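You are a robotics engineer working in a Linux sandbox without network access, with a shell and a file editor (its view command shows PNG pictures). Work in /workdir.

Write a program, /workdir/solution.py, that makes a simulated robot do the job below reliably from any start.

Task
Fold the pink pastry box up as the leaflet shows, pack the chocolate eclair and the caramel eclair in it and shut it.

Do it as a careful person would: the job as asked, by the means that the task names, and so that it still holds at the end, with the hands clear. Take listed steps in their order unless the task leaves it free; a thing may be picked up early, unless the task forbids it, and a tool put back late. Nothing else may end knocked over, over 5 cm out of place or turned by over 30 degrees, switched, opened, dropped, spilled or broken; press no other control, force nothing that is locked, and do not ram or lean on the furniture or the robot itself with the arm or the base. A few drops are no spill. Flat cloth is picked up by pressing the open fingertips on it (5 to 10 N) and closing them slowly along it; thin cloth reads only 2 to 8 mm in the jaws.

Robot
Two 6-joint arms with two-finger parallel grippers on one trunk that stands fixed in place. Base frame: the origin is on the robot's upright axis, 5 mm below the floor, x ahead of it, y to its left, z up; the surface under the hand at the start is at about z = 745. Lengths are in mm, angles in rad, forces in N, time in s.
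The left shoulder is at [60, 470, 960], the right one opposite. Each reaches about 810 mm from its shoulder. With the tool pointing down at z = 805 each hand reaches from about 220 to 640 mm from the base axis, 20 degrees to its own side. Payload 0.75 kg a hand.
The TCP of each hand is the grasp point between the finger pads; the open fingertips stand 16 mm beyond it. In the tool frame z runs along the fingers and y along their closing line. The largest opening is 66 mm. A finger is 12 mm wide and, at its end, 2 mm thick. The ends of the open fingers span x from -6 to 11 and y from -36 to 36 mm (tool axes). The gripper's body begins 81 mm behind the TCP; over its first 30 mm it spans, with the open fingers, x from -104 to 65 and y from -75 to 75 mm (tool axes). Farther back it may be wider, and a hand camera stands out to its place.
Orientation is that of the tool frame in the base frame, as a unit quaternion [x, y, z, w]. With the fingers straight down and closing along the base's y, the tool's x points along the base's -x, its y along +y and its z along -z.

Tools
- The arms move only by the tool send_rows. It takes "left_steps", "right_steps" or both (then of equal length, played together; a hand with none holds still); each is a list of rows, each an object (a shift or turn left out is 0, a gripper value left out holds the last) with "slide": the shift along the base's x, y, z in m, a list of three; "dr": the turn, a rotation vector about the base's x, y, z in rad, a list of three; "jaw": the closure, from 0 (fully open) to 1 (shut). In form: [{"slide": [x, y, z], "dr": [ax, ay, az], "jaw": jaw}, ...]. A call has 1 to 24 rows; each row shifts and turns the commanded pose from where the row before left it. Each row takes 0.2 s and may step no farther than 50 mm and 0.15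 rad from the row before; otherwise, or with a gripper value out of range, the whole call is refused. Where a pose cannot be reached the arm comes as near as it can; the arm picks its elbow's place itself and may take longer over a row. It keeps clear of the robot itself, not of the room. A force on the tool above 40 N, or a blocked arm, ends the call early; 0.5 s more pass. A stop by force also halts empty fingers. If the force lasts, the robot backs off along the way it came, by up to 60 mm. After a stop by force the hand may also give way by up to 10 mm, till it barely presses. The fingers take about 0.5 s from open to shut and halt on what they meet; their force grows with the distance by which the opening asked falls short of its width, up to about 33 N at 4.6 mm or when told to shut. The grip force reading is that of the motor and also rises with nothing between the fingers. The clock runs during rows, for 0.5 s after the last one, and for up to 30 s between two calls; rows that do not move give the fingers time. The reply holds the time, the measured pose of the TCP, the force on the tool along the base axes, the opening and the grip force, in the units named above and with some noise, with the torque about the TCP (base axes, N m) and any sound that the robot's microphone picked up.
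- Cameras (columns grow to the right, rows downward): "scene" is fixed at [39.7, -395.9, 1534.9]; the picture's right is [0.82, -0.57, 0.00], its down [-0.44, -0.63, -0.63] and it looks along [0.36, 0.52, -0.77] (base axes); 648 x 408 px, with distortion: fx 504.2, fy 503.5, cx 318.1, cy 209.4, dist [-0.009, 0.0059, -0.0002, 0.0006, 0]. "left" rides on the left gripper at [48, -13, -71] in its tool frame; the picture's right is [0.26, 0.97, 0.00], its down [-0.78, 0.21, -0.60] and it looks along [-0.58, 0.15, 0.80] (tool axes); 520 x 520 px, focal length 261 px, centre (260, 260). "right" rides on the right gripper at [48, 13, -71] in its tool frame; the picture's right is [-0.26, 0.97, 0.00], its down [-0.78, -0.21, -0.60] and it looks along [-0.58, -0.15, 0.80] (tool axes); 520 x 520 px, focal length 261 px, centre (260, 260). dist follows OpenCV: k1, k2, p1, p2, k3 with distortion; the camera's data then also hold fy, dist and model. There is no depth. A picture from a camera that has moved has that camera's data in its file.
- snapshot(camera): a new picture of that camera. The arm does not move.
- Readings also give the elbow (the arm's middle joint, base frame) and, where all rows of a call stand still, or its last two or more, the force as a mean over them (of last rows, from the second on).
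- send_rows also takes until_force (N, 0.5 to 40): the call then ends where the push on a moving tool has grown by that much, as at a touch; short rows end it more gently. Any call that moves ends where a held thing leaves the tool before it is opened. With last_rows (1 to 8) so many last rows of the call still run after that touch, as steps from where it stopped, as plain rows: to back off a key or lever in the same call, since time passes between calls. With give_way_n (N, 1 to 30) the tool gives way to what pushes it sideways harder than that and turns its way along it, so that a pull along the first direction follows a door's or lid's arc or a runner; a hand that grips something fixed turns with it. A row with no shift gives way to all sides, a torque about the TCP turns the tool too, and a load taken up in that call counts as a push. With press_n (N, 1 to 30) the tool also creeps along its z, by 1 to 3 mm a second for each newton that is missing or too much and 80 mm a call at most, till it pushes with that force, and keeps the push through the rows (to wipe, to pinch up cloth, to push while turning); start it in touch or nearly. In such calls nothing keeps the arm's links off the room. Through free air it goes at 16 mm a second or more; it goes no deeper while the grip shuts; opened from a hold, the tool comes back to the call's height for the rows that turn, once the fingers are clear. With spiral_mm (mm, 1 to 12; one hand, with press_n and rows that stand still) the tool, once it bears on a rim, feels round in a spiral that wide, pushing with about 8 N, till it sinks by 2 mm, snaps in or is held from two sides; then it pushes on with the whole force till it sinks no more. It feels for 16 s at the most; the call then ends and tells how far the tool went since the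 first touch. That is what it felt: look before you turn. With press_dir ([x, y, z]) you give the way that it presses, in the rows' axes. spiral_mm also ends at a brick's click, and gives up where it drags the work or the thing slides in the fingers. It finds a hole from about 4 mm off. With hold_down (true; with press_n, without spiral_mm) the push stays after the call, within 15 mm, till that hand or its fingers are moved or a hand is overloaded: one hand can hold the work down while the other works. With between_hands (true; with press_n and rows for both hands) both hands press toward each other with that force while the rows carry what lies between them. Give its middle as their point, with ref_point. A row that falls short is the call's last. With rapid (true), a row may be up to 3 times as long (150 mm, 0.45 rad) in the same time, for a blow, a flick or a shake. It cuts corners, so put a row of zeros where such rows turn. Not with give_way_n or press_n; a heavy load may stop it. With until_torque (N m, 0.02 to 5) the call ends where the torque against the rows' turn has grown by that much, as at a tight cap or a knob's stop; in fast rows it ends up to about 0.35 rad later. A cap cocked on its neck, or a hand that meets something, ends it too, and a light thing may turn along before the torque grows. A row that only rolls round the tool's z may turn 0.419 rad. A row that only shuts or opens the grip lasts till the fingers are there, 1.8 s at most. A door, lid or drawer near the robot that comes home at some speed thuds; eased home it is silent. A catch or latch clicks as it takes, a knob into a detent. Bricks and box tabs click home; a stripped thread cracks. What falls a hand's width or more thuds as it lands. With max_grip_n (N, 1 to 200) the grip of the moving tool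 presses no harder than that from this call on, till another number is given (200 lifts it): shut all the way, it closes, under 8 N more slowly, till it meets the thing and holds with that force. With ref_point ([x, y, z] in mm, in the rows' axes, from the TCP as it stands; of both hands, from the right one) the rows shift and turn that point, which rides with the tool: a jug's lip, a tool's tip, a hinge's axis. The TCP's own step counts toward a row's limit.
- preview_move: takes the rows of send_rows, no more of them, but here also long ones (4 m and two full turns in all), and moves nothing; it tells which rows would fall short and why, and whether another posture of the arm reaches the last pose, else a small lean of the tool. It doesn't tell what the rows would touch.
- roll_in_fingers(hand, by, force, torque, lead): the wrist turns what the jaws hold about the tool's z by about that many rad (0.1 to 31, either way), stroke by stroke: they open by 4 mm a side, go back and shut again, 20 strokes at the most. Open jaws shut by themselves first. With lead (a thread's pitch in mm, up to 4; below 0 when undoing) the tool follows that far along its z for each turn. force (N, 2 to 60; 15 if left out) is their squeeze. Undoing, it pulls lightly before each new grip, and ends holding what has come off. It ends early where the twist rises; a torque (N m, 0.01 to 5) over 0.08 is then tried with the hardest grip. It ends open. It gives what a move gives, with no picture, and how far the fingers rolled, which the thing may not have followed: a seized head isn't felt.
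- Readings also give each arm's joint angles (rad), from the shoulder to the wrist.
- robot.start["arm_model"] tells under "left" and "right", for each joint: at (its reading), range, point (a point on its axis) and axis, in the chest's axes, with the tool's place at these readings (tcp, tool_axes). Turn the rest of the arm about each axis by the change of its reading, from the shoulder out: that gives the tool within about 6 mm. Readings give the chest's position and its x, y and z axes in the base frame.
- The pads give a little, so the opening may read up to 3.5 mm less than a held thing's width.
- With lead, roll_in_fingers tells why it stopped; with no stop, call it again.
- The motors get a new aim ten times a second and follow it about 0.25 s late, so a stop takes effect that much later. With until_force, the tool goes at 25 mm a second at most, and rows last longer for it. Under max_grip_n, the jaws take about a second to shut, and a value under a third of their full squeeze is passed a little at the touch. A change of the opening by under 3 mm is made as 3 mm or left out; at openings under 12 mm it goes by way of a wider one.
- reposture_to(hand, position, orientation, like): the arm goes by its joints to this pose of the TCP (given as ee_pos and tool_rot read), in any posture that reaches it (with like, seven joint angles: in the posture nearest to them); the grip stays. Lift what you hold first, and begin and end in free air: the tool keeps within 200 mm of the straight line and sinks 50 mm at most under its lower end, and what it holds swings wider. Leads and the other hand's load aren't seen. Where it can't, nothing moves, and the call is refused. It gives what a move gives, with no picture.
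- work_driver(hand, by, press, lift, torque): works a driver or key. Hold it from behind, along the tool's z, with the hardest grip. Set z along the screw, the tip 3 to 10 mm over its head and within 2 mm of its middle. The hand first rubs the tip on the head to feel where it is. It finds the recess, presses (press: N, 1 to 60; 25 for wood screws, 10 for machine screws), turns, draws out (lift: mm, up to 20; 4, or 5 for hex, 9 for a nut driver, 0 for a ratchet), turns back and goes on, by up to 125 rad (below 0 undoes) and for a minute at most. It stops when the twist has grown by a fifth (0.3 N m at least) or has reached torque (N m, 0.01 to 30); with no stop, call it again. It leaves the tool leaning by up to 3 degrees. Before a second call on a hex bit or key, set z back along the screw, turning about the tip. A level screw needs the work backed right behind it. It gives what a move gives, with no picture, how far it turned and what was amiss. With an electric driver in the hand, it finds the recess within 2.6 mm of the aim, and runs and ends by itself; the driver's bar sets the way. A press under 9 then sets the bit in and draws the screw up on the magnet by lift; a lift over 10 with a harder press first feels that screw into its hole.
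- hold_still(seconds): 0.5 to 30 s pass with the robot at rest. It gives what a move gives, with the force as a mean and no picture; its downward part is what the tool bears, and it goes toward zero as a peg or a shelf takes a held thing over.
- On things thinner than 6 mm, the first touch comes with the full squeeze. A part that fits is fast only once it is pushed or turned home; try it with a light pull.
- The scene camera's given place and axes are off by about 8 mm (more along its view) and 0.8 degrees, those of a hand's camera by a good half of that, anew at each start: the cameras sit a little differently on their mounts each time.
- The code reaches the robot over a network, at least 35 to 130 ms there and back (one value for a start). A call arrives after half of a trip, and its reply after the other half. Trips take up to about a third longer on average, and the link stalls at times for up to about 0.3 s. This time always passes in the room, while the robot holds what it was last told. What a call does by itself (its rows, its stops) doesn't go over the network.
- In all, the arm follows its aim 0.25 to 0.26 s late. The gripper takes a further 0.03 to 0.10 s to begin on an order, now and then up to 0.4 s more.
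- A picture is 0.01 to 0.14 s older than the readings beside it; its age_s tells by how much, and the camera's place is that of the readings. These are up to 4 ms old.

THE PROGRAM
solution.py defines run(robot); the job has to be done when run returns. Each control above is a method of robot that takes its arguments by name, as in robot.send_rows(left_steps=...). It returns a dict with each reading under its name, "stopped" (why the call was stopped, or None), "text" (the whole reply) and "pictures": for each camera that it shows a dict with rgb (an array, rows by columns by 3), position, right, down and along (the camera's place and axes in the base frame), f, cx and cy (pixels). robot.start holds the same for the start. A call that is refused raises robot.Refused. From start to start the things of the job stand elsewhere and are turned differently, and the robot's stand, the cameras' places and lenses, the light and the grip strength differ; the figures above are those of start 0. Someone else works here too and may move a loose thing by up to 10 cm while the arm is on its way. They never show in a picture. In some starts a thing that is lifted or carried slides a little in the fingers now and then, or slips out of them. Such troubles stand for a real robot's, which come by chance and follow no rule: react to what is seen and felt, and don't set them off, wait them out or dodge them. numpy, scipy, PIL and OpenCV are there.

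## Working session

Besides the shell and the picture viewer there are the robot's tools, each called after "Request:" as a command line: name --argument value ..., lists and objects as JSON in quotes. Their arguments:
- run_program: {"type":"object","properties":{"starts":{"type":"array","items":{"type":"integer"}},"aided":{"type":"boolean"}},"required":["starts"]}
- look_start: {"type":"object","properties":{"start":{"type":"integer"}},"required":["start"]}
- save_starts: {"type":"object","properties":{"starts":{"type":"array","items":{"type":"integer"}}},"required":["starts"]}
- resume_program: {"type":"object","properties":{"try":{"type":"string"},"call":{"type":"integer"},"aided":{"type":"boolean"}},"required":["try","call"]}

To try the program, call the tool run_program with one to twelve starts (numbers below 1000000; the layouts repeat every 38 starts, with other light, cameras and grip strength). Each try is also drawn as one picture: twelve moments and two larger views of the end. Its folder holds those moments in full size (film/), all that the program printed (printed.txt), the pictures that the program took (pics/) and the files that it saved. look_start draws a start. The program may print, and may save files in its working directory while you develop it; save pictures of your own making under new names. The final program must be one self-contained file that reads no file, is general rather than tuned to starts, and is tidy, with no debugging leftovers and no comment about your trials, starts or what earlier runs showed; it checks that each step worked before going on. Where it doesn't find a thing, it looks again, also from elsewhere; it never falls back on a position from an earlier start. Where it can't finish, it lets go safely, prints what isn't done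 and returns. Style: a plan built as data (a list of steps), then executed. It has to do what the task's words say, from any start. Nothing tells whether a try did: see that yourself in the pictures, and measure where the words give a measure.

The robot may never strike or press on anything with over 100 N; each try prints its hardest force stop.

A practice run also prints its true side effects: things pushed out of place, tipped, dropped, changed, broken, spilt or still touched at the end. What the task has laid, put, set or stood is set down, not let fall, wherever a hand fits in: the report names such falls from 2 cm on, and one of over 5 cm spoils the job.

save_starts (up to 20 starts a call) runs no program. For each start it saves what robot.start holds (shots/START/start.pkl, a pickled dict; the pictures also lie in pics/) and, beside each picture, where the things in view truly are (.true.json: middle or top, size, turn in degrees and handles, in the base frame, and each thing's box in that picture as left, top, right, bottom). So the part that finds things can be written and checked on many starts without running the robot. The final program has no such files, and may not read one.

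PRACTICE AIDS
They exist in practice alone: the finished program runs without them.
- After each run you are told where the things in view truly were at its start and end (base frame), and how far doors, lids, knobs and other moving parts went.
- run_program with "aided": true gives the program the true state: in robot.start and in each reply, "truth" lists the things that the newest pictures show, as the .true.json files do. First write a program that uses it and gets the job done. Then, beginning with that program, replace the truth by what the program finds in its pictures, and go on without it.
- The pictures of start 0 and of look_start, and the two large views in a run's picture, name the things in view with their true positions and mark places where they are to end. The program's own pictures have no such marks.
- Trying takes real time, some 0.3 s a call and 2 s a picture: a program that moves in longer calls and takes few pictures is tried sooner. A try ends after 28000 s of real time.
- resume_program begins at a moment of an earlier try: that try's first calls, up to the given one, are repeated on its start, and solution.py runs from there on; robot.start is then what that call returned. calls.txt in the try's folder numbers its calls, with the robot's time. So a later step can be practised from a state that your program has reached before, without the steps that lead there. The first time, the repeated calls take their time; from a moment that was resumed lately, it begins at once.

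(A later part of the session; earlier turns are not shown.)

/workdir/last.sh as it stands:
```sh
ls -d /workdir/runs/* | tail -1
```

Request:
resume_program --try "018_start36" --call 44 --aided true

```text
start 36: the program ran to its end; ended at 123 s after 28 calls; force stops 0; side effects: pastry box is still touched; picture: runs/019_start36/film.png
truly, at the start (base frame, mm): pink pastry box middle [356.0, 6.0, 735.0], turned -98.0 degrees; chocolate eclair middle [464.0, -342.0, 750.0], turned 168.0 degrees; pink pastry box inside top [360.0, 6.0, 736.0], turned -98.0 degrees; caramel eclair middle [477.0, -267.0, 750.0], turned 172.0 degrees; pink pastry box front wall middle [278.0, 16.0, 735.0], turned to 0.0 degrees (shut 90.0, open 0.0); pink pastry box back wall middle [435.0, -4.0, 735.0], turned to -0.0 degrees (shut 90.0, open 0.0); pink pastry box left outer wall middle [371.0, 116.0, 735.0], turned to -0.0 degrees (shut 90.0, open 0.0); pink pastry box left front ear middle [293.0, 118.0, 735.0], turned to -0.0 degrees (shut 90.0, open 0.0); pink pastry box left back ear middle [447.0, 97.0, 735.0], turned to 0.0 degrees (shut 90.0, open 0.0); pink pastry box right outer wall middle [341.0, -104.0, 735.0], turned to -0.0 degrees (shut 90.0, open 0.0); pink pastry box left wall top middle [375.0, 147.0, 735.0], turned to -0.0 degrees (shut 90.0, open 0.0); pink pastry box right front ear middle [266.0, -85.0, 735.0], turned to -0.0 degrees (shut 90.0, open 0.0); pink pastry box right back ear middle [420.0, -106.0, 735.0], turned to 0.0 degrees (shut 90.0, open 0.0); pink pastry box right wall top middle [337.0, -135.0, 735.0], turned to -0.0 degrees (shut 90.0, open 0.0); pink pastry box left inner wall middle [379.0, 176.0, 735.0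], turned to -0.0 degrees (shut 90.0, open 0.0); pink pastry box lid middle [511.0, -15.0, 735.0], turned to -0.0 degrees (shut 90.0, open 0.0)
truly, at the end (base frame, mm): pink pastry box middle [372.0, 39.0, 735.0], turned -97.0 degrees; chocolate eclair middle [464.0, -342.0, 750.0], turned 168.0 degrees; pink pastry box inside top [376.0, 38.0, 736.0], turned -97.0 degrees; caramel eclair middle [477.0, -267.0, 750.0], turned 172.0 degrees; pink pastry box right outer wall middle [358.0, -71.0, 735.0], turned to 0.1 degrees (shut 90.0, open 0.0); pink pastry box right back ear middle [416.0, -70.0, 760.0], turned to -1.2 degrees (shut 90.0, open 0.0); pink pastry box right wall top middle [354.0, -102.0, 735.0], turned to -0.0 degrees (shut 90.0, open 0.0); pink pastry box back wall middle [429.0, 32.0, 762.0], turned to 77.9 degrees (shut 90.0, open 0.0); pink pastry box right inner wall middle [350.0, -131.0, 735.0], turned to -0.0 degrees (shut 90.0, open 0.0); pink pastry box right lid wing middle [433.0, -62.0, 838.0], turned to -1.1 degrees (shut 90.0, open 0.0); pink pastry box front wall middle [294.0, 49.0, 735.0], turned to 0.7 degrees (shut 90.0, open 0.0); pink pastry box lid middle [444.0, 30.0, 838.0], turned to 1.2 degrees (shut 90.0, open 0.0); pink pastry box left front ear middle [309.0, 150.0, 735.0], turned to 0.0 degrees (shut 90.0, open 0.0); pink pastry box tuck flap middle [458.0, 28.0, 910.0], turned to 0.0 degrees (shut 90.0, open 0.0); pink pastry box left lid wing middle [449.0, 120.0, 839.0], turned to 20.8 degrees (shut 90.0, open 0.0); pink pastry box left outer wall middle [387.0, 149.0, 735.0], turned to 0.0 degrees (shut 90.0, open 0.0)
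truly, parts that move: pink pastry box front wall turns from 90 (shut) to 0 (open) degrees: 0 at the start, 0 to 0.7 on the way, 0.7 at the end; pink pastry box back wall turns from 90 (shut) to 0 (open) degrees: -0 at the start, -0 to 136.2 on the way, 77.9 at the end; pink pastry box left outer wall turns from 90 (shut) to 0 (open) degrees: -0 at the start, -0 to -0 on the way, 0 at the end; pink pastry box left front ear turns from 90 (shut) to 0 (open) degrees: -0 at the start, -0 to -0 on the way, 0 at the end; pink pastry box left back ear turns from 90 (shut) to 0 (open) degrees: 0 at the start, -1.2 to 0 on the way, -1.2 at the end; pink pastry box right outer wall turns from 90 (shut) to 0 (open) degrees: -0 at the start, -0 to 1.4 on the way, 0.1 at the end; pink pastry box left wall top turns from 90 (shut) to 0 (open) degrees: -0 at the start, -0 to -0 on the way, -0 at the end; pink pastry box right front ear turns from 90 (shut) to 0 (open) degrees: -0 at the start, -0 to 1.4 on the way, 1.3 at the end
```

```bash
cd /workdir && cat $(./last.sh)/out.txt
```

```text
hold t=81 r[70.2 28 3.9] e[2.2 -0 -0.4] F[-3 3 17] g0 box[0 0 2] -96/0 B=79 lbe=-1 lid=1 lw=21 rbe=-1 rfe=1 rw=-1
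push t=98 l[26.5 -85.8 9.8] e[1.5 1.1 3 ] F[-2 -12 -1] g42 box[0 0 2] -96/0 B=79 lbe=-1 lid=1 rbe=-1 rfe=1 rw=-1
a20 t=99 l[20.3 -66.5 33.6] e[-4.7 17.1 7 ] F[-0 -1 -2] g40 box[-1 1 2] -98/0 B=78 lbe=-1 lid=1 rbe=-1 rfe=1 rw=-1
a40 t=100 l[18.3 -58.3 44.6] e[-6.7 15.8 1.5] F[0 -1 -3] g40 box[-1 1 2] -97/0 B=78 lbe=-1 lid=1 rbe=-1 rfe=1 rw=-1
off t=102 l[24.5 -94.9 43.3] e[-0.5 0 0.2] F[5 3 -4] g40 box[-1 1 2] -97/0 B=78 lbe=-1 lid=1 rbe=-1 rfe=1 rw=-1
under t=104 l[24.8 -86.4 8.7] e[-0.2 -3 -0.5] F[-6 -6 5] g40 box[-2 1 2] -97/0 B=78 lbe=-1 lid=1 rbe=-1 rfe=1 rw=-1
front 50 t=106 l[24.6 -60.3 43.5] e[-0.4 5.4 6.7] F[0 -0 -4] g40 box[-2 1 2] -97/0 B=78 lbe=-1 lid=1 rbe=-1 rfe=1 rw=-1
front 80 t=107 l[23.3 -40.2 50.9] e[-1.7 6.2 3.6] F[-3 -3 2] g29 box[-2 1 2] -97/0 B=78 lid=1 lw=21 rbe=-1 rfe=1 rw=-1
front 110 t=108 l[22.1 -25 44.5] e[-2.9 4.6 -0.1] F[-4 -5 2] g22 box[-2 1 2] -97/0 B=78 lid=1 lw=21 rbe=-1 rfe=1 rw=-1
front 130 t=109 l[21.2 -15.4 36.5] e[-3.8 2.6 -1.8] F[-3 -3 3] g19 box[-2 1 2] -97/0 B=78 lbe=-1 lid=1 rbe=-1 rfe=1 rw=-1
front 150 t=110 l[21.7 -9.2 24.3] e[-3.3 -0.3 -3.6] F[-3 -4 3] g16 box[-2 1 2] -97/0 B=78 lbe=-1 lid=1 rbe=-1 rfe=1 rw=-1
held t=119 l[21.9 -9.1 24.3] e[-3.1 -0.2 -3.6] F[-3 -3 2] g16 r[68.7 27.2 3.6] e[0.7 -0.8 -0.8] F[3 -3 21] g0 box[-2 1 2] -97/0 B=78 lbe=-1 lid=1 rbe=-1 rfe=1 rw=-1
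front 110 t=121 l[24.5 -30.5 44.1] e[-0.5 -0.3 -0.3] F[5 5 -3] g19 box[-2 1 2] -97/0 B=78 lbe=-1 lid=1 rbe=-1 rfe=1 rw=-1
front 80 t=122 l[24.1 -49.7 46.2] e[-0.9 -0 0.8] F[4 5 -4] g22 box[-2 1 2] -97/0 B=78 lbe=-1 lid=1 rbe=-1 rfe=1 rw=-1
up t=123 l[24.6 -50.3 85.5] e[-0.4 -0.5 0.1] F[-0 -0 -3] g22 box[-2 1 2] -97/0 B=78 lid=1 lw=21 rbe=-1 rfe=1 rw=-1
```

```bash
cd /workdir && ls && wc -l src/* *.py
```

```text
__pycache__
cal.pkl
dev.py
dev0.py
exp_back.py
fake.py
fing.pkl
fing.py
flat.pkl
flat.py
flat2.py
geo.py
gm.py
ident.py
ident2.py
ident3.py
ids.pkl
kp.py
last.sh
mkcal.py
mont.py
o1.py
opt.py
pics
prims.py
rect.py
runs
shots
solution.py
src
start0
summ.py
v
  207 src/a_kin.py
   49 src/b_shape.py
   57 src/b_tbox.py
  173 src/c_rig.py
  120 dev.py
   73 dev0.py
   25 exp_back.py
   24 fake.py
   70 fing.py
   59 flat.py
   38 flat2.py
   23 geo.py
   18 gm.py
   28 ident.py
   25 ident2.py
   16 ident3.py
   15 kp.py
   16 mkcal.py
   15 mont.py
    9 o1.py
   29 opt.py
   17 prims.py
   21 rect.py
   16 solution.py
   15 summ.py
 1158 total
```

```bash
cd /workdir && cat src/a_kin.py src/b_shape.py src/b_tbox.py
```

```text
"""Fold the pastry box, pack both eclairs and shut it. Lengths are in mm, angles in rad unless named otherwise."""
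import heapq

import cv2
import numpy as np
from scipy.ndimage import map_coordinates
from scipy.optimize import least_squares
from scipy.spatial import ConvexHull
from scipy.spatial.transform import Rotation

# ---------------------------------------------------------------- geometry

HANDS = ("left", "right")
SIDE = {"left": 1, "right": -1}
OTHER = {"left": "right", "right": "left"}


def vec(*values):
    return np.array(values, float)


def unit(v):
    v = np.asarray(v, float)
    return v / np.linalg.norm(v, axis=-1, keepdims=True)


def rot(v):
    return cv2.Rodrigues(np.asarray(v, float))[0]


def rotvec(R):
    return Rotation.from_matrix(R).as_rotvec()


def rot_y(a):
    return rot((0, a, 0))


def rot_z(a):
    return rot((0, 0, a))


def pose(p=(0, 0, 0), R=np.eye(3)):
    T = np.eye(4)
    T[:3, :3], T[:3, 3] = R, p
    return T


def nudge(x):
    return pose(x[:3], rot(x[3:6]))


def inv(T):
    return pose(-T[:3, :3].T @ T[:3, 3], T[:3, :3].T)


def apply(T, points):
    return np.asarray(points, float) @ T[:3, :3].T + T[:3, 3]


def difference(A, B):
    """Shift and turn that lead from pose B to pose A."""
    return np.r_[A[:3, 3] - B[:3, 3], rotvec(A[:3, :3] @ B[:3, :3].T)]


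def blend(A, B, t):
    d = difference(B, A) * t
    return pose(A[:3, 3] + d[:3], rot(d[3:]) @ A[:3, :3])


def yaw_of(T):
    return np.arctan2(T[1, 0], T[0, 0])


def wrap(a):
    return (a + np.pi) % (2 * np.pi) - np.pi


def axes_from(z, x):
    z = unit(z)
    x = unit(np.asarray(x, float) - z * np.dot(x, z))
    return np.column_stack([x, np.cross(z, x), z])


# ---------------------------------------------------------------- arms

JOINT_LOW = vec(-3.054, -1.815, 0.035, -3.054, -1.832, -3.054)
JOINT_HIGH = vec(3.054, 1.2217, 3.106, 3.054, 2.199, 3.054)
UPPER_ARM, ELBOW_CRANK, FOREARM, WRIST_TO_TCP = 305.85, 0.19595, 300.0, 199.7
STRAIGHTEST = 0.4
SOFTNESS = vec(7, 4.2, 2.7, 12, 6, 20) / 1000
TIP = pose((3.2, 0, 16.3))
OPEN = 66.0


def shoulder(hand):
    return vec(60, 470 * SIDE[hand], 960)


def links(hand, q):
    """Elbow, wrist and TCP pose of the nominal arm."""
    m = -SIDE[hand]
    waist = rot_z(m * q[0])
    elbow = shoulder(hand) + waist @ rot_y(q[1] + ELBOW_CRANK)[:, 2] * UPPER_ARM
    fore = waist @ rot_y(q[1] + q[2])
    wrist = elbow + fore[:, 2] * FOREARM
    R = fore @ rot_z(m * q[3]) @ rot_y(q[4]) @ rot_z(m * q[5])
    return elbow, wrist, pose(wrist + R[:, 2] * WRIST_TO_TCP, R)


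def forward(hand, q):
    return links(hand, q)[2]


def inverse(hand, T):
    """Joint angles of the nominal arm for a TCP pose, or None beyond its reach."""
    m = -SIDE[hand]
    w = T[:3, 3] - T[:3, 2] * WRIST_TO_TCP - shoulder(hand)
    d = np.linalg.norm(w)
    if d >= UPPER_ARM + FOREARM:
        return None
    azimuth = np.arctan2(w[1], w[0])
    lean = np.arctan2(np.hypot(w[0], w[1]), w[2]) - np.arccos((UPPER_ARM**2 + d * d - FOREARM**2) / (2 * UPPER_ARM * d))
    bend = np.arccos((d * d - UPPER_ARM**2 - FOREARM**2) / (2 * UPPER_ARM * FOREARM))
    M = (rot_z(azimuth) @ rot_y(lean + bend)).T @ T[:3, :3]
    return vec(m * azimuth, lean - ELBOW_CRANK, bend + ELBOW_CRANK, m * np.arctan2(M[1, 2], M[0, 2]),
               np.arccos(np.clip(M[2, 2], -1, 1)), m * np.arctan2(M[2, 1], -M[2, 0]))


def joint_lines(hand, q):
    """A point on each joint's axis, and the axis."""
    m = -SIDE[hand]
    elbow, wrist, T = links(hand, q)
    waist = rot_z(m * q[0])
    fore = waist @ rot_y(q[1] + q[2])
    points = np.array([shoulder(hand), shoulder(hand), elbow, wrist, wrist, wrist])
    return points, np.array([(0, 0, m), waist[:, 1], waist[:, 1], m * fore[:, 2],
                             (fore @ rot_z(m * q[3]))[:, 1], m * T[:3, 2]])


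def weight_torques(hand, q):
    """Rough torques (N m) that the arm's own weight puts on its joints."""
    elbow, wrist, T = links(hand, q)
    points, axes = joint_lines(hand, q)
    torques = np.zeros(6)
    for newtons, centre, joints in ((7.8, 0.3 * points[0] + 0.7 * elbow, 2), (7.4, 0.45 * elbow + 0.55 * wrist, 3),
                                    (7.4, wrist + T[:3, :3] @ (-12, 0, 75), 6)):
        torques[:joints] += (np.cross(centre - points, (0, 0, -newtons)) * axes).sum(1)[:joints] / 1000
    return torques


def spring_travel(hand, q, force):
    """How far beyond their readings the joints must be aimed for the fingertips to push with a force."""
    points, axes = joint_lines(hand, q)
    return SOFTNESS * (np.cross(axes, (forward(hand, q) @ TIP)[:3, 3] - points) @ force) / 1000


def nominal_mount(hand):
    s = SIDE[hand]
    return pose((49.3, -12 * s, -71.2), axes_from((-0.577, 0.1525 * s, 0.802), (0.256 * s, 0.967, 0)))


class Arm:
    """One arm's calibration: it relates joint readings to where the fingertips truly are."""

    def __init__(self, hand):
        self.hand = hand
        self.offsets = np.zeros(6)
        self.base = np.eye(4)
        self.mount = nominal_mount(hand)
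        self.friction = vec(2.5, 19, 6, 2, 2.5, 3) / 1000
        self.sag = vec(0, 3.4, 1, 10, 10, 0) / 1000
        self.bias = np.zeros(6)

    def tip(self, q):
        return self.base @ forward(self.hand, q + self.offsets) @ TIP

    def camera(self, q):
        return self.base @ forward(self.hand, q + self.offsets) @ self.mount

    def postures(self, tip, margin=0.04):
        """All joint readings that put the fingertips at a pose."""
        q = inverse(self.hand, inv(self.base) @ tip @ inv(TIP))
        if q is None or q[2] < STRAIGHTEST:
            return []
        both = [q - self.offsets, np.r_[q[:3], wrap(q[3] + np.pi), -q[4], wrap(q[5] + np.pi)] - self.offsets]
        return [q for q in both if (q > JOINT_LOW + margin).all() and (q < JOINT_HIGH - margin).all()]

    def follow(self, tip, last):
        """Joint readings close to the last ones for a pose. At limits and at a straight wrist the turn gives way."""
        target = inv(self.base) @ tip
        weights = vec(10, 10, 10, 50, 50, 50)
        steady = vec(0.1, 0.1, 0.1, 5, 0.1, 0.1)
        low, high = np.maximum(JOINT_LOW + 0.04, (-9, -9, STRAIGHTEST, -9, -9, -9)), JOINT_HIGH - 0.04
        q = last.copy()
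        for _ in range(12):
            T = forward(self.hand, q + self.offsets) @ TIP
            points, axes = joint_lines(self.hand, q + self.offsets)
            J = np.hstack([np.cross(axes, T[:3, 3] - points), axes]).T * weights[:, None]
            miss = difference(target, T)
            over = q - np.clip(q, low, high)
            wall = 1e6 * (over != 0)
            step = np.linalg.solve(J.T @ J + np.diag(steady**2 + wall), J.T @ (miss * weights) - steady**2 * (q - last) - wall * over)
            q += step / max(1, np.abs(step).max() / 0.25)
            if np.abs(step).max() < 1e-3:
                break
        return q, difference(tip, self.tip(q))


# ---------------------------------------------------------------- clearances

def block(x, y, z):
    return np.array([(a, b, c) for a in x for b in y for c in z], float)


class Solid:
    """A convex part, given as its faces' planes and as points along its edges."""

    def __init__(self, corners, step=9.0):
        hull = ConvexHull(corners)
        self.corners = corners
        self.planes = np.unique(hull.equations.round(4), axis=0)
        edges = {tuple(sorted((face[i - 1], face[i]))) for face in hull.simplices for i in range(3)}
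        self.points = np.unique(np.vstack([
            np.linspace(corners[a], corners[b], 2 + int(np.linalg.norm(corners[a] - corners[b]) / step)) for a, b in edges]), axis=0)

    def distance(self, points):
        return (points @ self.planes[:, :3].T + self.planes[:, 3]).max(-1)


FINGER = np.vstack([block((-5, 5), (0, 2), (0,)), block((-23, 15), (5, 22), (-50,)),
                    block((-30, 27), (6, 26), (-65,)), block((-22, 18), (6, 26), (-92,))])
FINGERS = {side: Solid(FINGER * (1, side, 1), 5.0) for side in (-1, 1)}
HAND_BODY = {hand: [Solid(block(*extent), 14.0) for extent in (
    ((-20, 20), (-76, 76), (-120, -92)), ((18, 63), (-12 * SIDE[hand] - 13, -12 * SIDE[hand] + 13), (-113, -87)),
    ((-117, -58), (-31, 31), (-155, -107)), ((-60, 20), (-22, 22), (-160, -105)), ((-32, 32), (-32, 32), (-240, -150)))]
    for hand in HANDS}
STAND = Solid(block((-250, 175), (-605, 605), (795, 837)), 2000)


def hand_parts(hand, T, gap):
    """The fingers and then the body of a hand, each with its pose."""
    return ([(FINGERS[side], T @ pose((0, side * gap / 2, 0))) for side in (-1, 1)]
            + [(solid, T) for solid in HAND_BODY[hand]])


def points_of(parts):
    return np.vstack([apply(T, solid.points) for solid, T in parts])


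def distance_to(parts, points):
    return np.min([solid.distance(apply(inv(T), points)) for solid, T in parts], axis=0)


def hands_apart(a, b):
    return min(distance_to(a, points_of(b)).min(), distance_to(b, points_of(a)).min())


# ---------------------------------------------------------------- the box
# Box frame: the origin is under the floor's middle, x runs to the right, y toward the lid and z up.

CARD = 3.0


class Panel:
    """A convex piece of the blank, given as it lies flat, and the crease that joins it to its parent."""

    def __init__(self, parent, crease, outline):
        self.parent = parent
        self.outline = np.array(outline, float)
        self.pivot = vec(*crease, CARD / 2)
        self.axis = np.cross(unit((*crease, 0)), (0, 0, 1)) if parent else None
        self.solid = Solid(np.vstack([np.c_[self.outline, np.full(len(outline), z)] for z in (0, CARD)]))
        low, high = self.outline.min(0), self.outline.max(0)
        grid = block(np.arange(low[0] + 4, high[0], 9), np.arange(low[1] + 4, high[1], 9), (CARD / 2,))
        rim = np.vstack([np.linspace(a, b, 2 + int(np.linalg.norm(a - b) / 5)) for a, b in zip(self.outline, np.roll(self.outline, 1, 0))])
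        self.points = np.vstack([grid[self.solid.distance(grid) < 0], np.c_[rim, np.full(len(rim), CARD / 2)]])


def mirrored(half):
    return half + [(-x, y) for x, y in reversed(half)]


PANELS = {
    "floor": Panel(None, (0, 0), mirrored([(83.2, -51.5), (83.2, 51.5)])),
    "front": Panel("floor", (0, -51.5), mirrored([(80, -106.5), (80, -51.5)])),
    "back": Panel("floor", (0, 51.5), mirrored([(80, 51.5), (80, 106.5)])),
    "lid": Panel("back", (0, 106.5), mirrored([(71.9, 106.5), (71.9, 206.1)])),
    "flap": Panel("lid", (0, 206.1), mirrored([(67.3, 206.1), (67.2, 233.7), (65.4, 241.4), (60.8, 248), (54.5, 252.4), (46.5, 254.5)])),
}
PANELS.update({
    f"{hand} {name}": Panel(parent.format(hand), vec(-SIDE[hand] * crease, 0), np.array(outline) * (-SIDE[hand], 1))
    for hand in HANDS for name, parent, crease, outline in (
        ("front ear", "front", 80, [(80, -104.5), (102, -103.1), (127.3, -88.7), (127.3, -58.9), (122.4, -54.6), (80, -55)]),
        ("back ear", "back", 80, [(80, 55), (122.4, 54.6), (127.3, 58.9), (127.3, 88.7), (102, 103.1), (80, 104.5)]),
        ("outer", "floor", 83.2, [(83.2, -53), (138.3, -53), (138.3, 53), (83.2, 53)]),
        ("top", "{} outer", 138.3, [(138.3, -49), (145.1, -48.7), (145.1, 48.7), (138.3, 49)]),
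        ("inner", "{} top", 145.1, [(145.1, -48.7), (198.1, -46), (198.1, 46), (145.1, 48.7)]),
        ("wing", "lid", 71.9, [(71.9, 108.8), (83.6, 112.1), (94.1, 119), (106.5, 132.7), (117.8, 151.3), (117.7, 183.4), (71.9, 199.5)]))})


def folded(angles):
    """Each panel's pose in the box frame, for crease angles in degrees."""
    frames = {"floor": np.eye(4)}
    for name, panel in PANELS.items():
        if panel.parent:
            R = rot(panel.axis * np.radians(angles.get(name, 0)))
            frames[name] = frames[panel.parent] @ pose(panel.pivot - R @ panel.pivot, R)
    return frames


def box_points(place, angles):
    return np.vstack([apply(place @ T, PANELS[name].points) for name, T in folded(angles).items()])
```

```bash
cd /workdir && cat src/c_rig.py dev.py prims.py
```

```text
# ---------------------------------------------------------------- motion

LEVERS = vec(500, 500, 450, 200, 220, 120)
DETOURS = vec((0, 0, 50), (0, 0, 120), (0, 70, 20), (-40, 70, 90), (-40, 150, 60), (0, 120, 200))


class Failure(Exception):
    """A step could not be done."""


def ramp(values, count):
    """So many even steps through a list of vectors, leaving out the first."""
    at = np.linspace(0, len(values) - 1, count + 1)[1:]
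    return np.column_stack([np.interp(at, range(len(values)), column) for column in np.transpose(values)])


class Rig:
    """Moves the fingertips of both hands along true poses, making up for the joints' friction."""

    def __init__(self, robot):
        self.robot = robot
        self.reply = robot.start
        self.arms = {hand: Arm(hand) for hand in HANDS}
        self.aim = {hand: self.joints(hand) for hand in HANDS}
        self.command = {hand: forward(hand, self.aim[hand]) for hand in HANDS}
        self.drag = {hand: np.zeros(6) for hand in HANDS}
        self.force = {hand: np.zeros(3) for hand in HANDS}
        self.sounds = []

    def note(self, reply):
        self.reply = reply
        self.sounds += [str(value) for key, value in reply.items() if "sound" in key or "heard" in key]

    def joints(self, hand):
        listed = np.delete(self.reply[hand + "_joint angles"], 2)
        read = pose(self.reply[hand + "_ee_pos"], Rotation.from_quat(self.reply[hand + "_tool_rot"]).as_matrix())
        points, axes = joint_lines(hand, listed)
        weights = vec(1, 1, 1, 100, 100, 100)
        J = np.hstack([np.cross(axes, read[:3, 3] - points), axes]).T * weights[:, None]
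        miss = difference(read, forward(hand, listed)) * weights
        return listed + np.linalg.solve(J.T @ J + 900 * np.eye(6), J.T @ miss)

    def tip(self, hand):
        return self.arms[hand].tip(self.joints(hand))

    def goal(self, hand):
        return self.arms[hand].tip(self.aim[hand])

    def gap(self, hand):
        return self.reply[hand + "_finger_gap"]

    def anchor(self, hand):
        """Gives the arm an absolute command, so that the rows that follow start from a known pose."""
        q = self.joints(hand)
        T = forward(hand, q)
        self.note(self.robot.reposture_to(hand=hand, position=T[:3, 3].tolist(), like=np.insert(q, 2, 0).tolist(),
                                          orientation=Rotation.from_matrix(T[:3, :3]).as_quat().tolist()))
        self.aim[hand], self.command[hand], self.drag[hand] = q, T, np.zeros(6)

    def row(self, hand, q, force):
        arm = self.arms[hand]
        loaded = q + spring_travel(hand, q, force)
        change = loaded - self.aim[hand] - spring_travel(hand, self.aim[hand], self.force[hand])
        if self.force[hand][2] == force[2] < -10 and np.abs(q - self.aim[hand]).max() < 1e-4:
            change[1] = 0
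        self.drag[hand], self.force[hand] = np.clip(self.drag[hand] + change / 0.001, -1, 1), force
        T = forward(hand, loaded + arm.friction * self.drag[hand] - arm.sag * weight_torques(hand, q) + arm.bias)
        step = difference(T, self.command[hand])
        step /= max(1, np.linalg.norm(step[:3]) / 49, np.linalg.norm(step[3:]) / 0.148)
        old = self.command[hand]
        self.aim[hand], self.command[hand] = q, pose(old[:3, 3] + step[:3], rot(step[3:]) @ old[:3, :3])
        return {"slide": (step[:3] / 1000).tolist(), "dr": step[3:].tolist()}

    def play(self, paths, gaps=None, forces=None, **options):
        """Plays one joint vector a row for each hand; gaps holds each hand's opening, one for all rows or one a row."""
        count = max(len(path) for path in paths.values())
        pushes = {hand: ramp([self.force[hand], *np.atleast_2d((forces or {}).get(hand, self.force[hand]))], count) for hand in paths}
        for first in range(0, count, 24):
            steps = {}
            for hand, path in paths.items():
                rows = steps[hand + "_steps"] = []
                for i in range(first, min(first + 24, count)):
                    rows.append(self.row(hand, path[min(i, len(path) - 1)], pushes[hand][i]))
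                    if gaps and gaps.get(hand) is not None:
                        gap = np.atleast_1d(gaps[hand])
                        rows[-1]["jaw"] = float(np.clip(1 - gap[min(i, len(gap) - 1)] / OPEN, 0, 1))
            self.note(self.robot.send_rows(**steps, **options))
            if any("out of reach" in key for key in self.reply):
                raise Failure("a move fell short")
            if self.reply["stopped"]:
                raise Failure("a move was stopped: " + str(self.reply["stopped"]))

    def line(self, hand, poses, speed, count=None):
        """Joint vectors along straight lines through the poses, at a speed in mm a second."""
        poses = [self.goal(hand)] + list(poses)
        lengths = [difference(b, a) for a, b in zip(poses, poses[1:])]
        turn = min(0.12, 0.04 + speed / 1000)
        marks = np.cumsum([0] + [max(np.linalg.norm(d[:3]) / (0.2 * speed), np.linalg.norm(d[3:]) / turn, 1e-6) for d in lengths])
        path = []
        for s in np.linspace(0, marks[-1], (count or int(np.ceil(marks[-1]))) + 1)[1:]:
            k = min(np.searchsorted(marks, s), len(marks) - 1)
            T = blend(poses[k - 1], poses[k], (s - marks[k - 1]) / (marks[k] - marks[k - 1]))
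            q, miss = self.arms[hand].follow(T, path[-1] if path else self.aim[hand])
            path.append(q)
            if np.linalg.norm(miss[:3]) > 2 or np.linalg.norm(miss[3:]) > 0.3:
                raise Failure(f"the {hand} hand cannot reach {T[:3, 3].round()}")
        return path

    def move(self, targets, speed=100, gaps=None, forces=None, rows=1):
        """Moves each hand through its poses; they start and arrive together."""
        count = max(rows, *(len(self.line(hand, poses, speed)) for hand, poses in targets.items()))
        self.play({hand: self.line(hand, poses, speed, count) for hand, poses in targets.items()}, gaps, forces)

    def swing(self, hand, postures, gap):
        """Moves an arm by its joints through the given joint vectors."""
        path = [self.aim[hand]]
        for q in postures:
            poses = [forward(hand, p) for p in np.linspace(path[-1], q, 13)]
            steps = np.array([difference(b, a) for a, b in zip(poses, poses[1:])]) * 12
            count = max(1, np.linalg.norm(steps[:, :3], axis=1).max() / 30, np.linalg.norm(steps[:, 3:], axis=1).max() / 0.135,
                        np.abs(q - path[-1]).max() / 0.2)
            path += [*np.linspace(path[-1], q, int(np.ceil(count)) + 1)[1:], q]
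        self.play({hand: path[1:]}, {hand: gap})

    def wait(self, rows=2, gaps=None, **options):
        self.play({hand: [self.aim[hand]] * rows for hand in (gaps or HANDS)}, gaps, **options)

    def clearance(self, hand, q, gap, obstacles, table):
        """How far a hand and its forearm stay from obstacle points, from the table and from the robot's stand."""
        parts = hand_parts(hand, self.arms[hand].tip(q), gap)
        own = points_of(parts)
        elbow, wrist, _ = links(hand, q)
        along = np.clip((obstacles - elbow) @ (wrist - elbow) / FOREARM**2, 0, 1)
        forearm = np.linalg.norm(obstacles - elbow - along[:, None] * (wrist - elbow), axis=1).min() - 35
        return min(distance_to(parts, obstacles).min(), forearm, STAND.distance(own).min(), own[:, 2].min() - table)

    def travel(self, hand, tip, gap, obstacles, table):
        """Takes a hand to a pose by the shortest clear way through a few raised or withdrawn postures."""
        arm, other, start = self.arms[hand], OTHER[hand], self.aim[hand]
        ends = arm.postures(tip)
        if not ends:
            raise Failure(f"the {hand} hand cannot reach {tip[:3, 3].round()}")
        end = min(ends, key=lambda q: q[3]**2 + 0.5 * q[5]**2)
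        obstacles = np.vstack([obstacles, points_of(hand_parts(other, self.goal(other), self.gap(other)))])
        widest = max(gap, self.gap(hand))
        tight = [(arm.tip(q)[:3, 3], self.clearance(hand, q, widest, obstacles, table)) for q in (start, end)]

        def free(a, b):
            for q in np.linspace(a, b, 3 + int(np.abs((b - a) * LEVERS).max() / 12))[1:]:
                needed = min(15, *(room - 1.5 + 0.1 * np.linalg.norm(arm.tip(q)[:3, 3] - p) for p, room in tight))
                if self.clearance(hand, q, widest, obstacles, table) < needed:
                    return False
            return True

        nodes = [start, end]
        for q in np.linspace(start, end, 3):
            T = arm.tip(q)
            for shift in [-50 * T[:3, 2], *(DETOURS * (1, SIDE[hand], 1))]:
                nodes.append(np.clip(arm.follow(pose(shift) @ T, q)[0], JOINT_LOW + 0.04, JOINT_HIGH - 0.04))
        apart = np.linalg.norm((np.array(nodes)[:, None] - nodes) * LEVERS, axis=2) + 30
        routes, reached = [(0, 0, [0])], set()
        while routes:
            _, length, route = heapq.heappop(routes)
            if route[-1] in reached or len(route) > 1 and not free(nodes[route[-2]], nodes[route[-1]]):
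                continue
            if route[-1] == 1:
                return self.swing(hand, [nodes[i] for i in route[1:]], gap)
            reached.add(route[-1])
            for i in set(range(len(nodes))) - reached:
                heapq.heappush(routes, (length + apart[route[-1], i] + apart[i, 1], length + apart[route[-1], i], route + [i]))
        raise Failure(f"the {hand} hand finds no clear way to {tip[:3, 3].round()}")
# dev helpers: loads the source parts, adds truth printing
import glob,pickle,sys,os,time
for _f in sorted(glob.glob('/workdir/src/*.py')): exec(compile(open(_f).read(),_f,'exec'))
np.set_printoptions(suppress=True,linewidth=200,precision=2)
deg=np.radians
SHORT={'front wall':'F','back wall':'B','lid':'lid','tuck flap':'flap'}
for _n in('left','right'): SHORT.update({_n+' front ear':_n[0]+'fe',_n+' back ear':_n[0]+'be',_n+' outer wall':_n[0]+'o',_n+' wall top':_n[0]+'t',_n+' inner wall':_n[0]+'i',_n+' lid wing':_n[0]+'w'})
def tangles(r): return {SHORT[t['name'][16:]]:t['now'] for t in r.get('truth') or [] if t['name'][16:] in SHORT}
def tbox(r):
    for t in r.get('truth') or []:
        if t['name']=='pink pastry box': return t
class Dev:
    def __init__(s,robot,st=None):
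        if st is None:
            ids=pickle.load(open('/workdir/ids.pkl','rb')); st=min(ids,key=lambda k:np.abs(ids[k]-np.r_[robot.start['left_ee_pos'],robot.start['right_ee_pos']]).sum())
        s.st=st
        sys.stdout=open('out.txt','w',buffering=1)
        s.rig=Rig(robot); cal=pickle.load(open('/workdir/cal.pkl','rb')); s.B=cal[st]; s.log=[]
        for h in HANDS: vars(s.rig.arms[h]).update(cal[st,h])
    def resume(s,run):
        g=s.rig; C=pickle.load(open(f'/workdir/runs/{run}/calls.pkl','rb')); c=min(C,key=lambda c:abs(c[0]['time_s']-g.reply.get('time_s',1e9)))
        g.reply=c[0]; g.command,g.aim,g.drag=map(dict,c[1:4])
        for e in C:
            if e[0]['time_s']<=c[0]['time_s']: ANG.update(e[5] if len(e)>5 else tnames(e[0]))
        if len(c)>4: g.force=dict(c[4])
        if hasattr(g.robot,'T'): g.robot.T=dict(g.command); g.robot.q=dict(g.aim)
        s.rebox()
    def show(s,tag='',hands=HANDS):
        g=s.rig; r=g.reply; o=f"{tag} t={r['time_s']:.0f}"
        for h in ([hands] if isinstance(hands,str) else hands):
            p=(inv(s.B)@g.tip(h))[:3,3]; e=p-(inv(s.B)@g.goal(h))[:3,3]
            o+=f" {h[0]}{p.round(1)} e{e.round(1)} F{(s.B[:3,:3].T@r[h+'_ft_force']).round(0)} g{g.gap(h):.0f}"
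        b=tbox(r)
        if b: o+=f" box{apply(inv(s.B),b['centre']).round(0)} {b['yaw']:.0f}/{b['tilt']:.0f} "+' '.join(f'{k}={v:.0f}' for k,v in sorted(tangles(r).items()) if abs(v)>0.9)
        print(' '.join(o.split()).replace('. ',' ').replace('.]',']').replace('[ ','['),*g.sounds); g.sounds=[]
    def snap(s,*cams):
        for c in cams or ('scene',):
            r=s.rig.robot.snapshot(camera=c); s.log.append((c,r['pictures'][c],{k:v for k,v in s.rig.reply.items() if k!='pictures'},r.get('truth')))
    def save(s): pickle.dump(s.log,open('log.pkl','wb')); pickle.dump(CALLS,open('calls.pkl','wb'))
    def T(s,p,R): return s.B@pose(p,R)
    def go(s,h,P,R,speed=60,gap=None,tag=None,F=(0,0,0),rows=1,counter=.6):
        P=np.atleast_2d(P); Rs=R if isinstance(R,list) else [R]*len(P); g=s.rig
        F=np.atleast_2d(F)@s.B[:3,:3].T; tg={h:[s.T(p,r) for p,r in zip(P,Rs)]}; fs={h:F}; o=OTHER[h]
        if g.force[o][2]<-8 and (np.abs(F[:,:2]).max()>0 or np.abs(g.force[o][:2]).max()>0):
            tg[o]=[g.goal(o)]; fs[o]=np.c_[-counter*F[:,:2],np.full(len(F),g.force[o][2])]
        g.move(tg,speed,{h:gap},fs,rows)
        if tag is not None: s.show(tag,h)
    def swing(s,h,p,R,gap=None):
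        s.rig.travel(h,s.T(p,R),s.rig.gap(h) if gap is None else gap,box_points(s.B,ANG),s.B[2,3])
    def hold(s,h,x,y,R,P=16,z=None,gap=0,on=3):
        z=on-points_of(hand_parts(h,pose(R=R),gap)[:2])[:,2].min()
        s.swing(h,(x,y,z+15),R,gap); s.go(h,(x,y,z),R,40); s.go(h,(x,y,z),R,F=(0,0,-P),rows=3,tag='hold')
    def unhold(s,h,up=20):
        T=inv(s.B)@s.rig.goal(h); s.go(h,T[:3,3],T[:3,:3],rows=2); s.go(h,T[:3,3]+(0,0,up),T[:3,:3])
    def rebox(s):
        b=tbox(s.rig.reply)
        if b: s.B=pose([*b['centre'][:2],s.B[2,3]],rot_z(deg(b['yaw'])))
_play=Rig.play
def play(g,paths,gaps=None,forces=None,**kw):
    n=max(map(len,paths.values())); c=[]
    for i in sorted({*range(0,n,2),n-1}):
        P={}
        for h in HANDS:
            gp=np.atleast_1d(g.gap(h) if (gaps or {}).get(h) is None else gaps[h])
            P[h]=hand_parts(h,g.arms[h].tip(paths[h][min(i,len(paths[h])-1)] if h in paths else g.aim[h]),gp[min(i,len(gp)-1)])
        body=np.vstack([points_of(P[h][2:]) for h in HANDS])
        c.append((hands_apart(*P.values()),STAND.distance(body).min(),body[:,2].min()-getattr(g,'ztab',735)))
    c=np.min(c,0)
    if c.min()<6: print('  CLEAR hands/stand/table',c.round(0))
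    _play(g,paths,gaps,forces,**kw)
Rig.play=play
_note=Rig.note
CALLS=[]; ANG={}
def tnames(r): return {t['name'][16:].replace(' wall top',' top').replace(' wall','').replace('lid wing','wing').replace('tuck ',''):t['now'] for t in r.get('truth') or [] if t['name'][16:] in SHORT}
def note(g,r):
    _note(g,r); ANG.update(tnames(r)); CALLS.append(({k:v for k,v in r.items() if k not in('pictures','text')},dict(g.command),dict(g.aim),dict(g.drag),dict(g.force),dict(ANG)))
    for k,v in r.items():
        if not k.startswith(('left_','right_','chest')) and 'allow a turn' not in k and k not in('stopped','text','time_s','truth','pictures','arm_model'): print('  REPLY',k,':',v)
Rig.note=note
def tool(az,tilt,x):
    "fingers point along azimuth az (deg, box frame), tilted from the vertical; x = rough direction of the camera side"
    return axes_from((np.cos(deg(az))*np.sin(deg(tilt)),np.sin(deg(az))*np.sin(deg(tilt)),-np.cos(deg(tilt))),x)

def fin(p,R,back,gap):
    "tip position that puts the finger lying toward `back` at p"
    y=R[:,1]*np.sign(R[:,1]@back); return np.asarray(p,float)-y*gap/2

FACE={n:p.points for n,p in PANELS.items()}
def boxclear(h,T,gap,angles,skip=(),fingers=True):
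    P=hand_parts(h,T,gap)[0 if fingers else 2:]
    out={n:distance_to(P,apply(F,FACE[n])).min()-1.5 for n,F in folded(angles).items() if n not in skip}
    n=min(out,key=out.get); return round(float(out[n]),1),n
def otool(az,tilt,roll): return tool(az,max(tilt,1e-3),(-np.cos(deg(az)),-np.sin(deg(az)),-.3))@rot_z(deg(roll))

def snug(h,name,ang,xy,R,gap,side):
    "tip position with the finger `side` (0: both) at flat point xy of the panel, just touching its outer face"
    F=folded(ang)[name]; n=F[:3,2]; p=apply(F,(*xy,0))-R[:,1]*side*gap/2; card=apply(F,PANELS[name].points-(0,0,1.5))
    lo,hi=-3,40
    for _ in range(9):
        m=(lo+hi)/2; P=[x for x,sd in zip(hand_parts(h,pose(p-n*m,R),gap),(-1,1)) if side in(0,sd)]
        q=apply(inv(F),points_of(P)); q[:,2]=np.minimum(q[:,2],1.5)
        if min(distance_to(P,card).min(),PANELS[name].solid.distance(q).min())<0: lo=m
        else: hi=m
    return p-n*hi,n
def sweep(d,h,name,keys,Ft,side=0,speed=40,step=10,split=3,extra=lambda a:{},Fx=0,skip=()):
    "keys: (angle, xy, R, gap)"
    out=[]
    for (a0,x0,R0,g0),(a1,x1,R1,g1) in zip(keys,keys[1:]):
        for t in np.linspace(0,1,1+int(np.ceil(abs(a1-a0)/step)))[1:]:
            a=a0+(a1-a0)*t; R=blend(pose(R=R0),pose(R=R1),t)[:3,:3]; gp=g0+(g1-g0)*t; ang={**ANG,name:a,**extra(a)}
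            p,n=snug(h,name,ang,np.array(x0)*(1-t)+np.array(x1)*t,R,gp,side); out.append((a,p,R,gp,n*Ft+vec(Fx,0,0)))
            c=boxclear(h,pose(p,R),gp,ang,(name,*skip))
            if c[0]<1: print('  CLEAR box',round(a),c)
    for I in np.array_split(range(len(out)),split):
        A,P,Rs,G,F=zip(*[out[i] for i in I]); n=len(d.rig.line(h,[d.T(p,R) for p,R in zip(P,Rs)],speed))
        d.go(h,P,list(Rs),speed,np.interp(np.linspace(0,len(G)-1,n),range(len(G)),G),f'{name} {A[-1]:.0f}',F)
def here(d,h): T=inv(d.B)@d.rig.goal(h); return T[:3,3],T[:3,:3]
def rel(d,h,dp,**k): p,R=here(d,h); d.go(h,p+dp,R,**k)
def assume(d,**k):
    if hasattr(d.rig.robot,'T'): ANG.update({n.replace('_',' '):v for n,v in k.items()})
import sys; sys.path.insert(0,'/workdir')
from dev import *
Z=vec(0,0,1)
def pry(d,h,c,o,L,N,top,G=66,Ft=2.5,xd=(0,-1,0),side=0,tilt=12,R=None):
    "c: point on crease, o: outward direction"
    o=vec(*o,0); c=vec(*c,0); R=tool(np.degrees(np.arctan2(-o[1],-o[0])),tilt,xd) if R is None else R; f=lambda r,z:fin(c+o*r+Z*(z+5*abs(R[2,0])),R,o,G); side=np.zeros(3)+side
    d.swing(h,f(L+8,20),R,G); d.go(h,f(L+8,8),R)
    d.go(h,f(L+7,0),R,30,F=(0,0,-2))
    d.go(h,f(L,0),R,20,F=-3*o-2*Z)
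    d.go(h,f(L,0),R,F=-N*o-3.5*Z+side,rows=3,tag='push')
    for A in np.array_split(np.arange(5,top+1,5),2):
        rad=[o*np.cos(a)+Z*np.sin(a) for a in deg(A)]; tan=[Z*np.cos(a)-o*np.sin(a) for a in deg(A)]
        d.go(h,[f(0,1)+L*r for r in rad],R,30,F=[-N*r+Ft*t+side for r,t in zip(rad,tan)],tag=f'a{A[-1]}')
    d.go(h,f(L+8,1+L*rad[-1][2]),R,rows=3,tag='off')
def slide(d,h,x,y,yaw,at=(-40,0),P=12):
    R=tool(0,10,(-1,0,0)); d.swing(h,(*at,40),R,66); d.snap(h); d.hold(h,*at,R,P,gap=66)
    d.B=pose((x,y,d.B[2,3]),rot_z(deg(yaw))); d.go(h,(*at,4),R,50,F=(0,0,-P),tag='slid'); d.unhold(h,40); d.show('',h); d.rebox()
```

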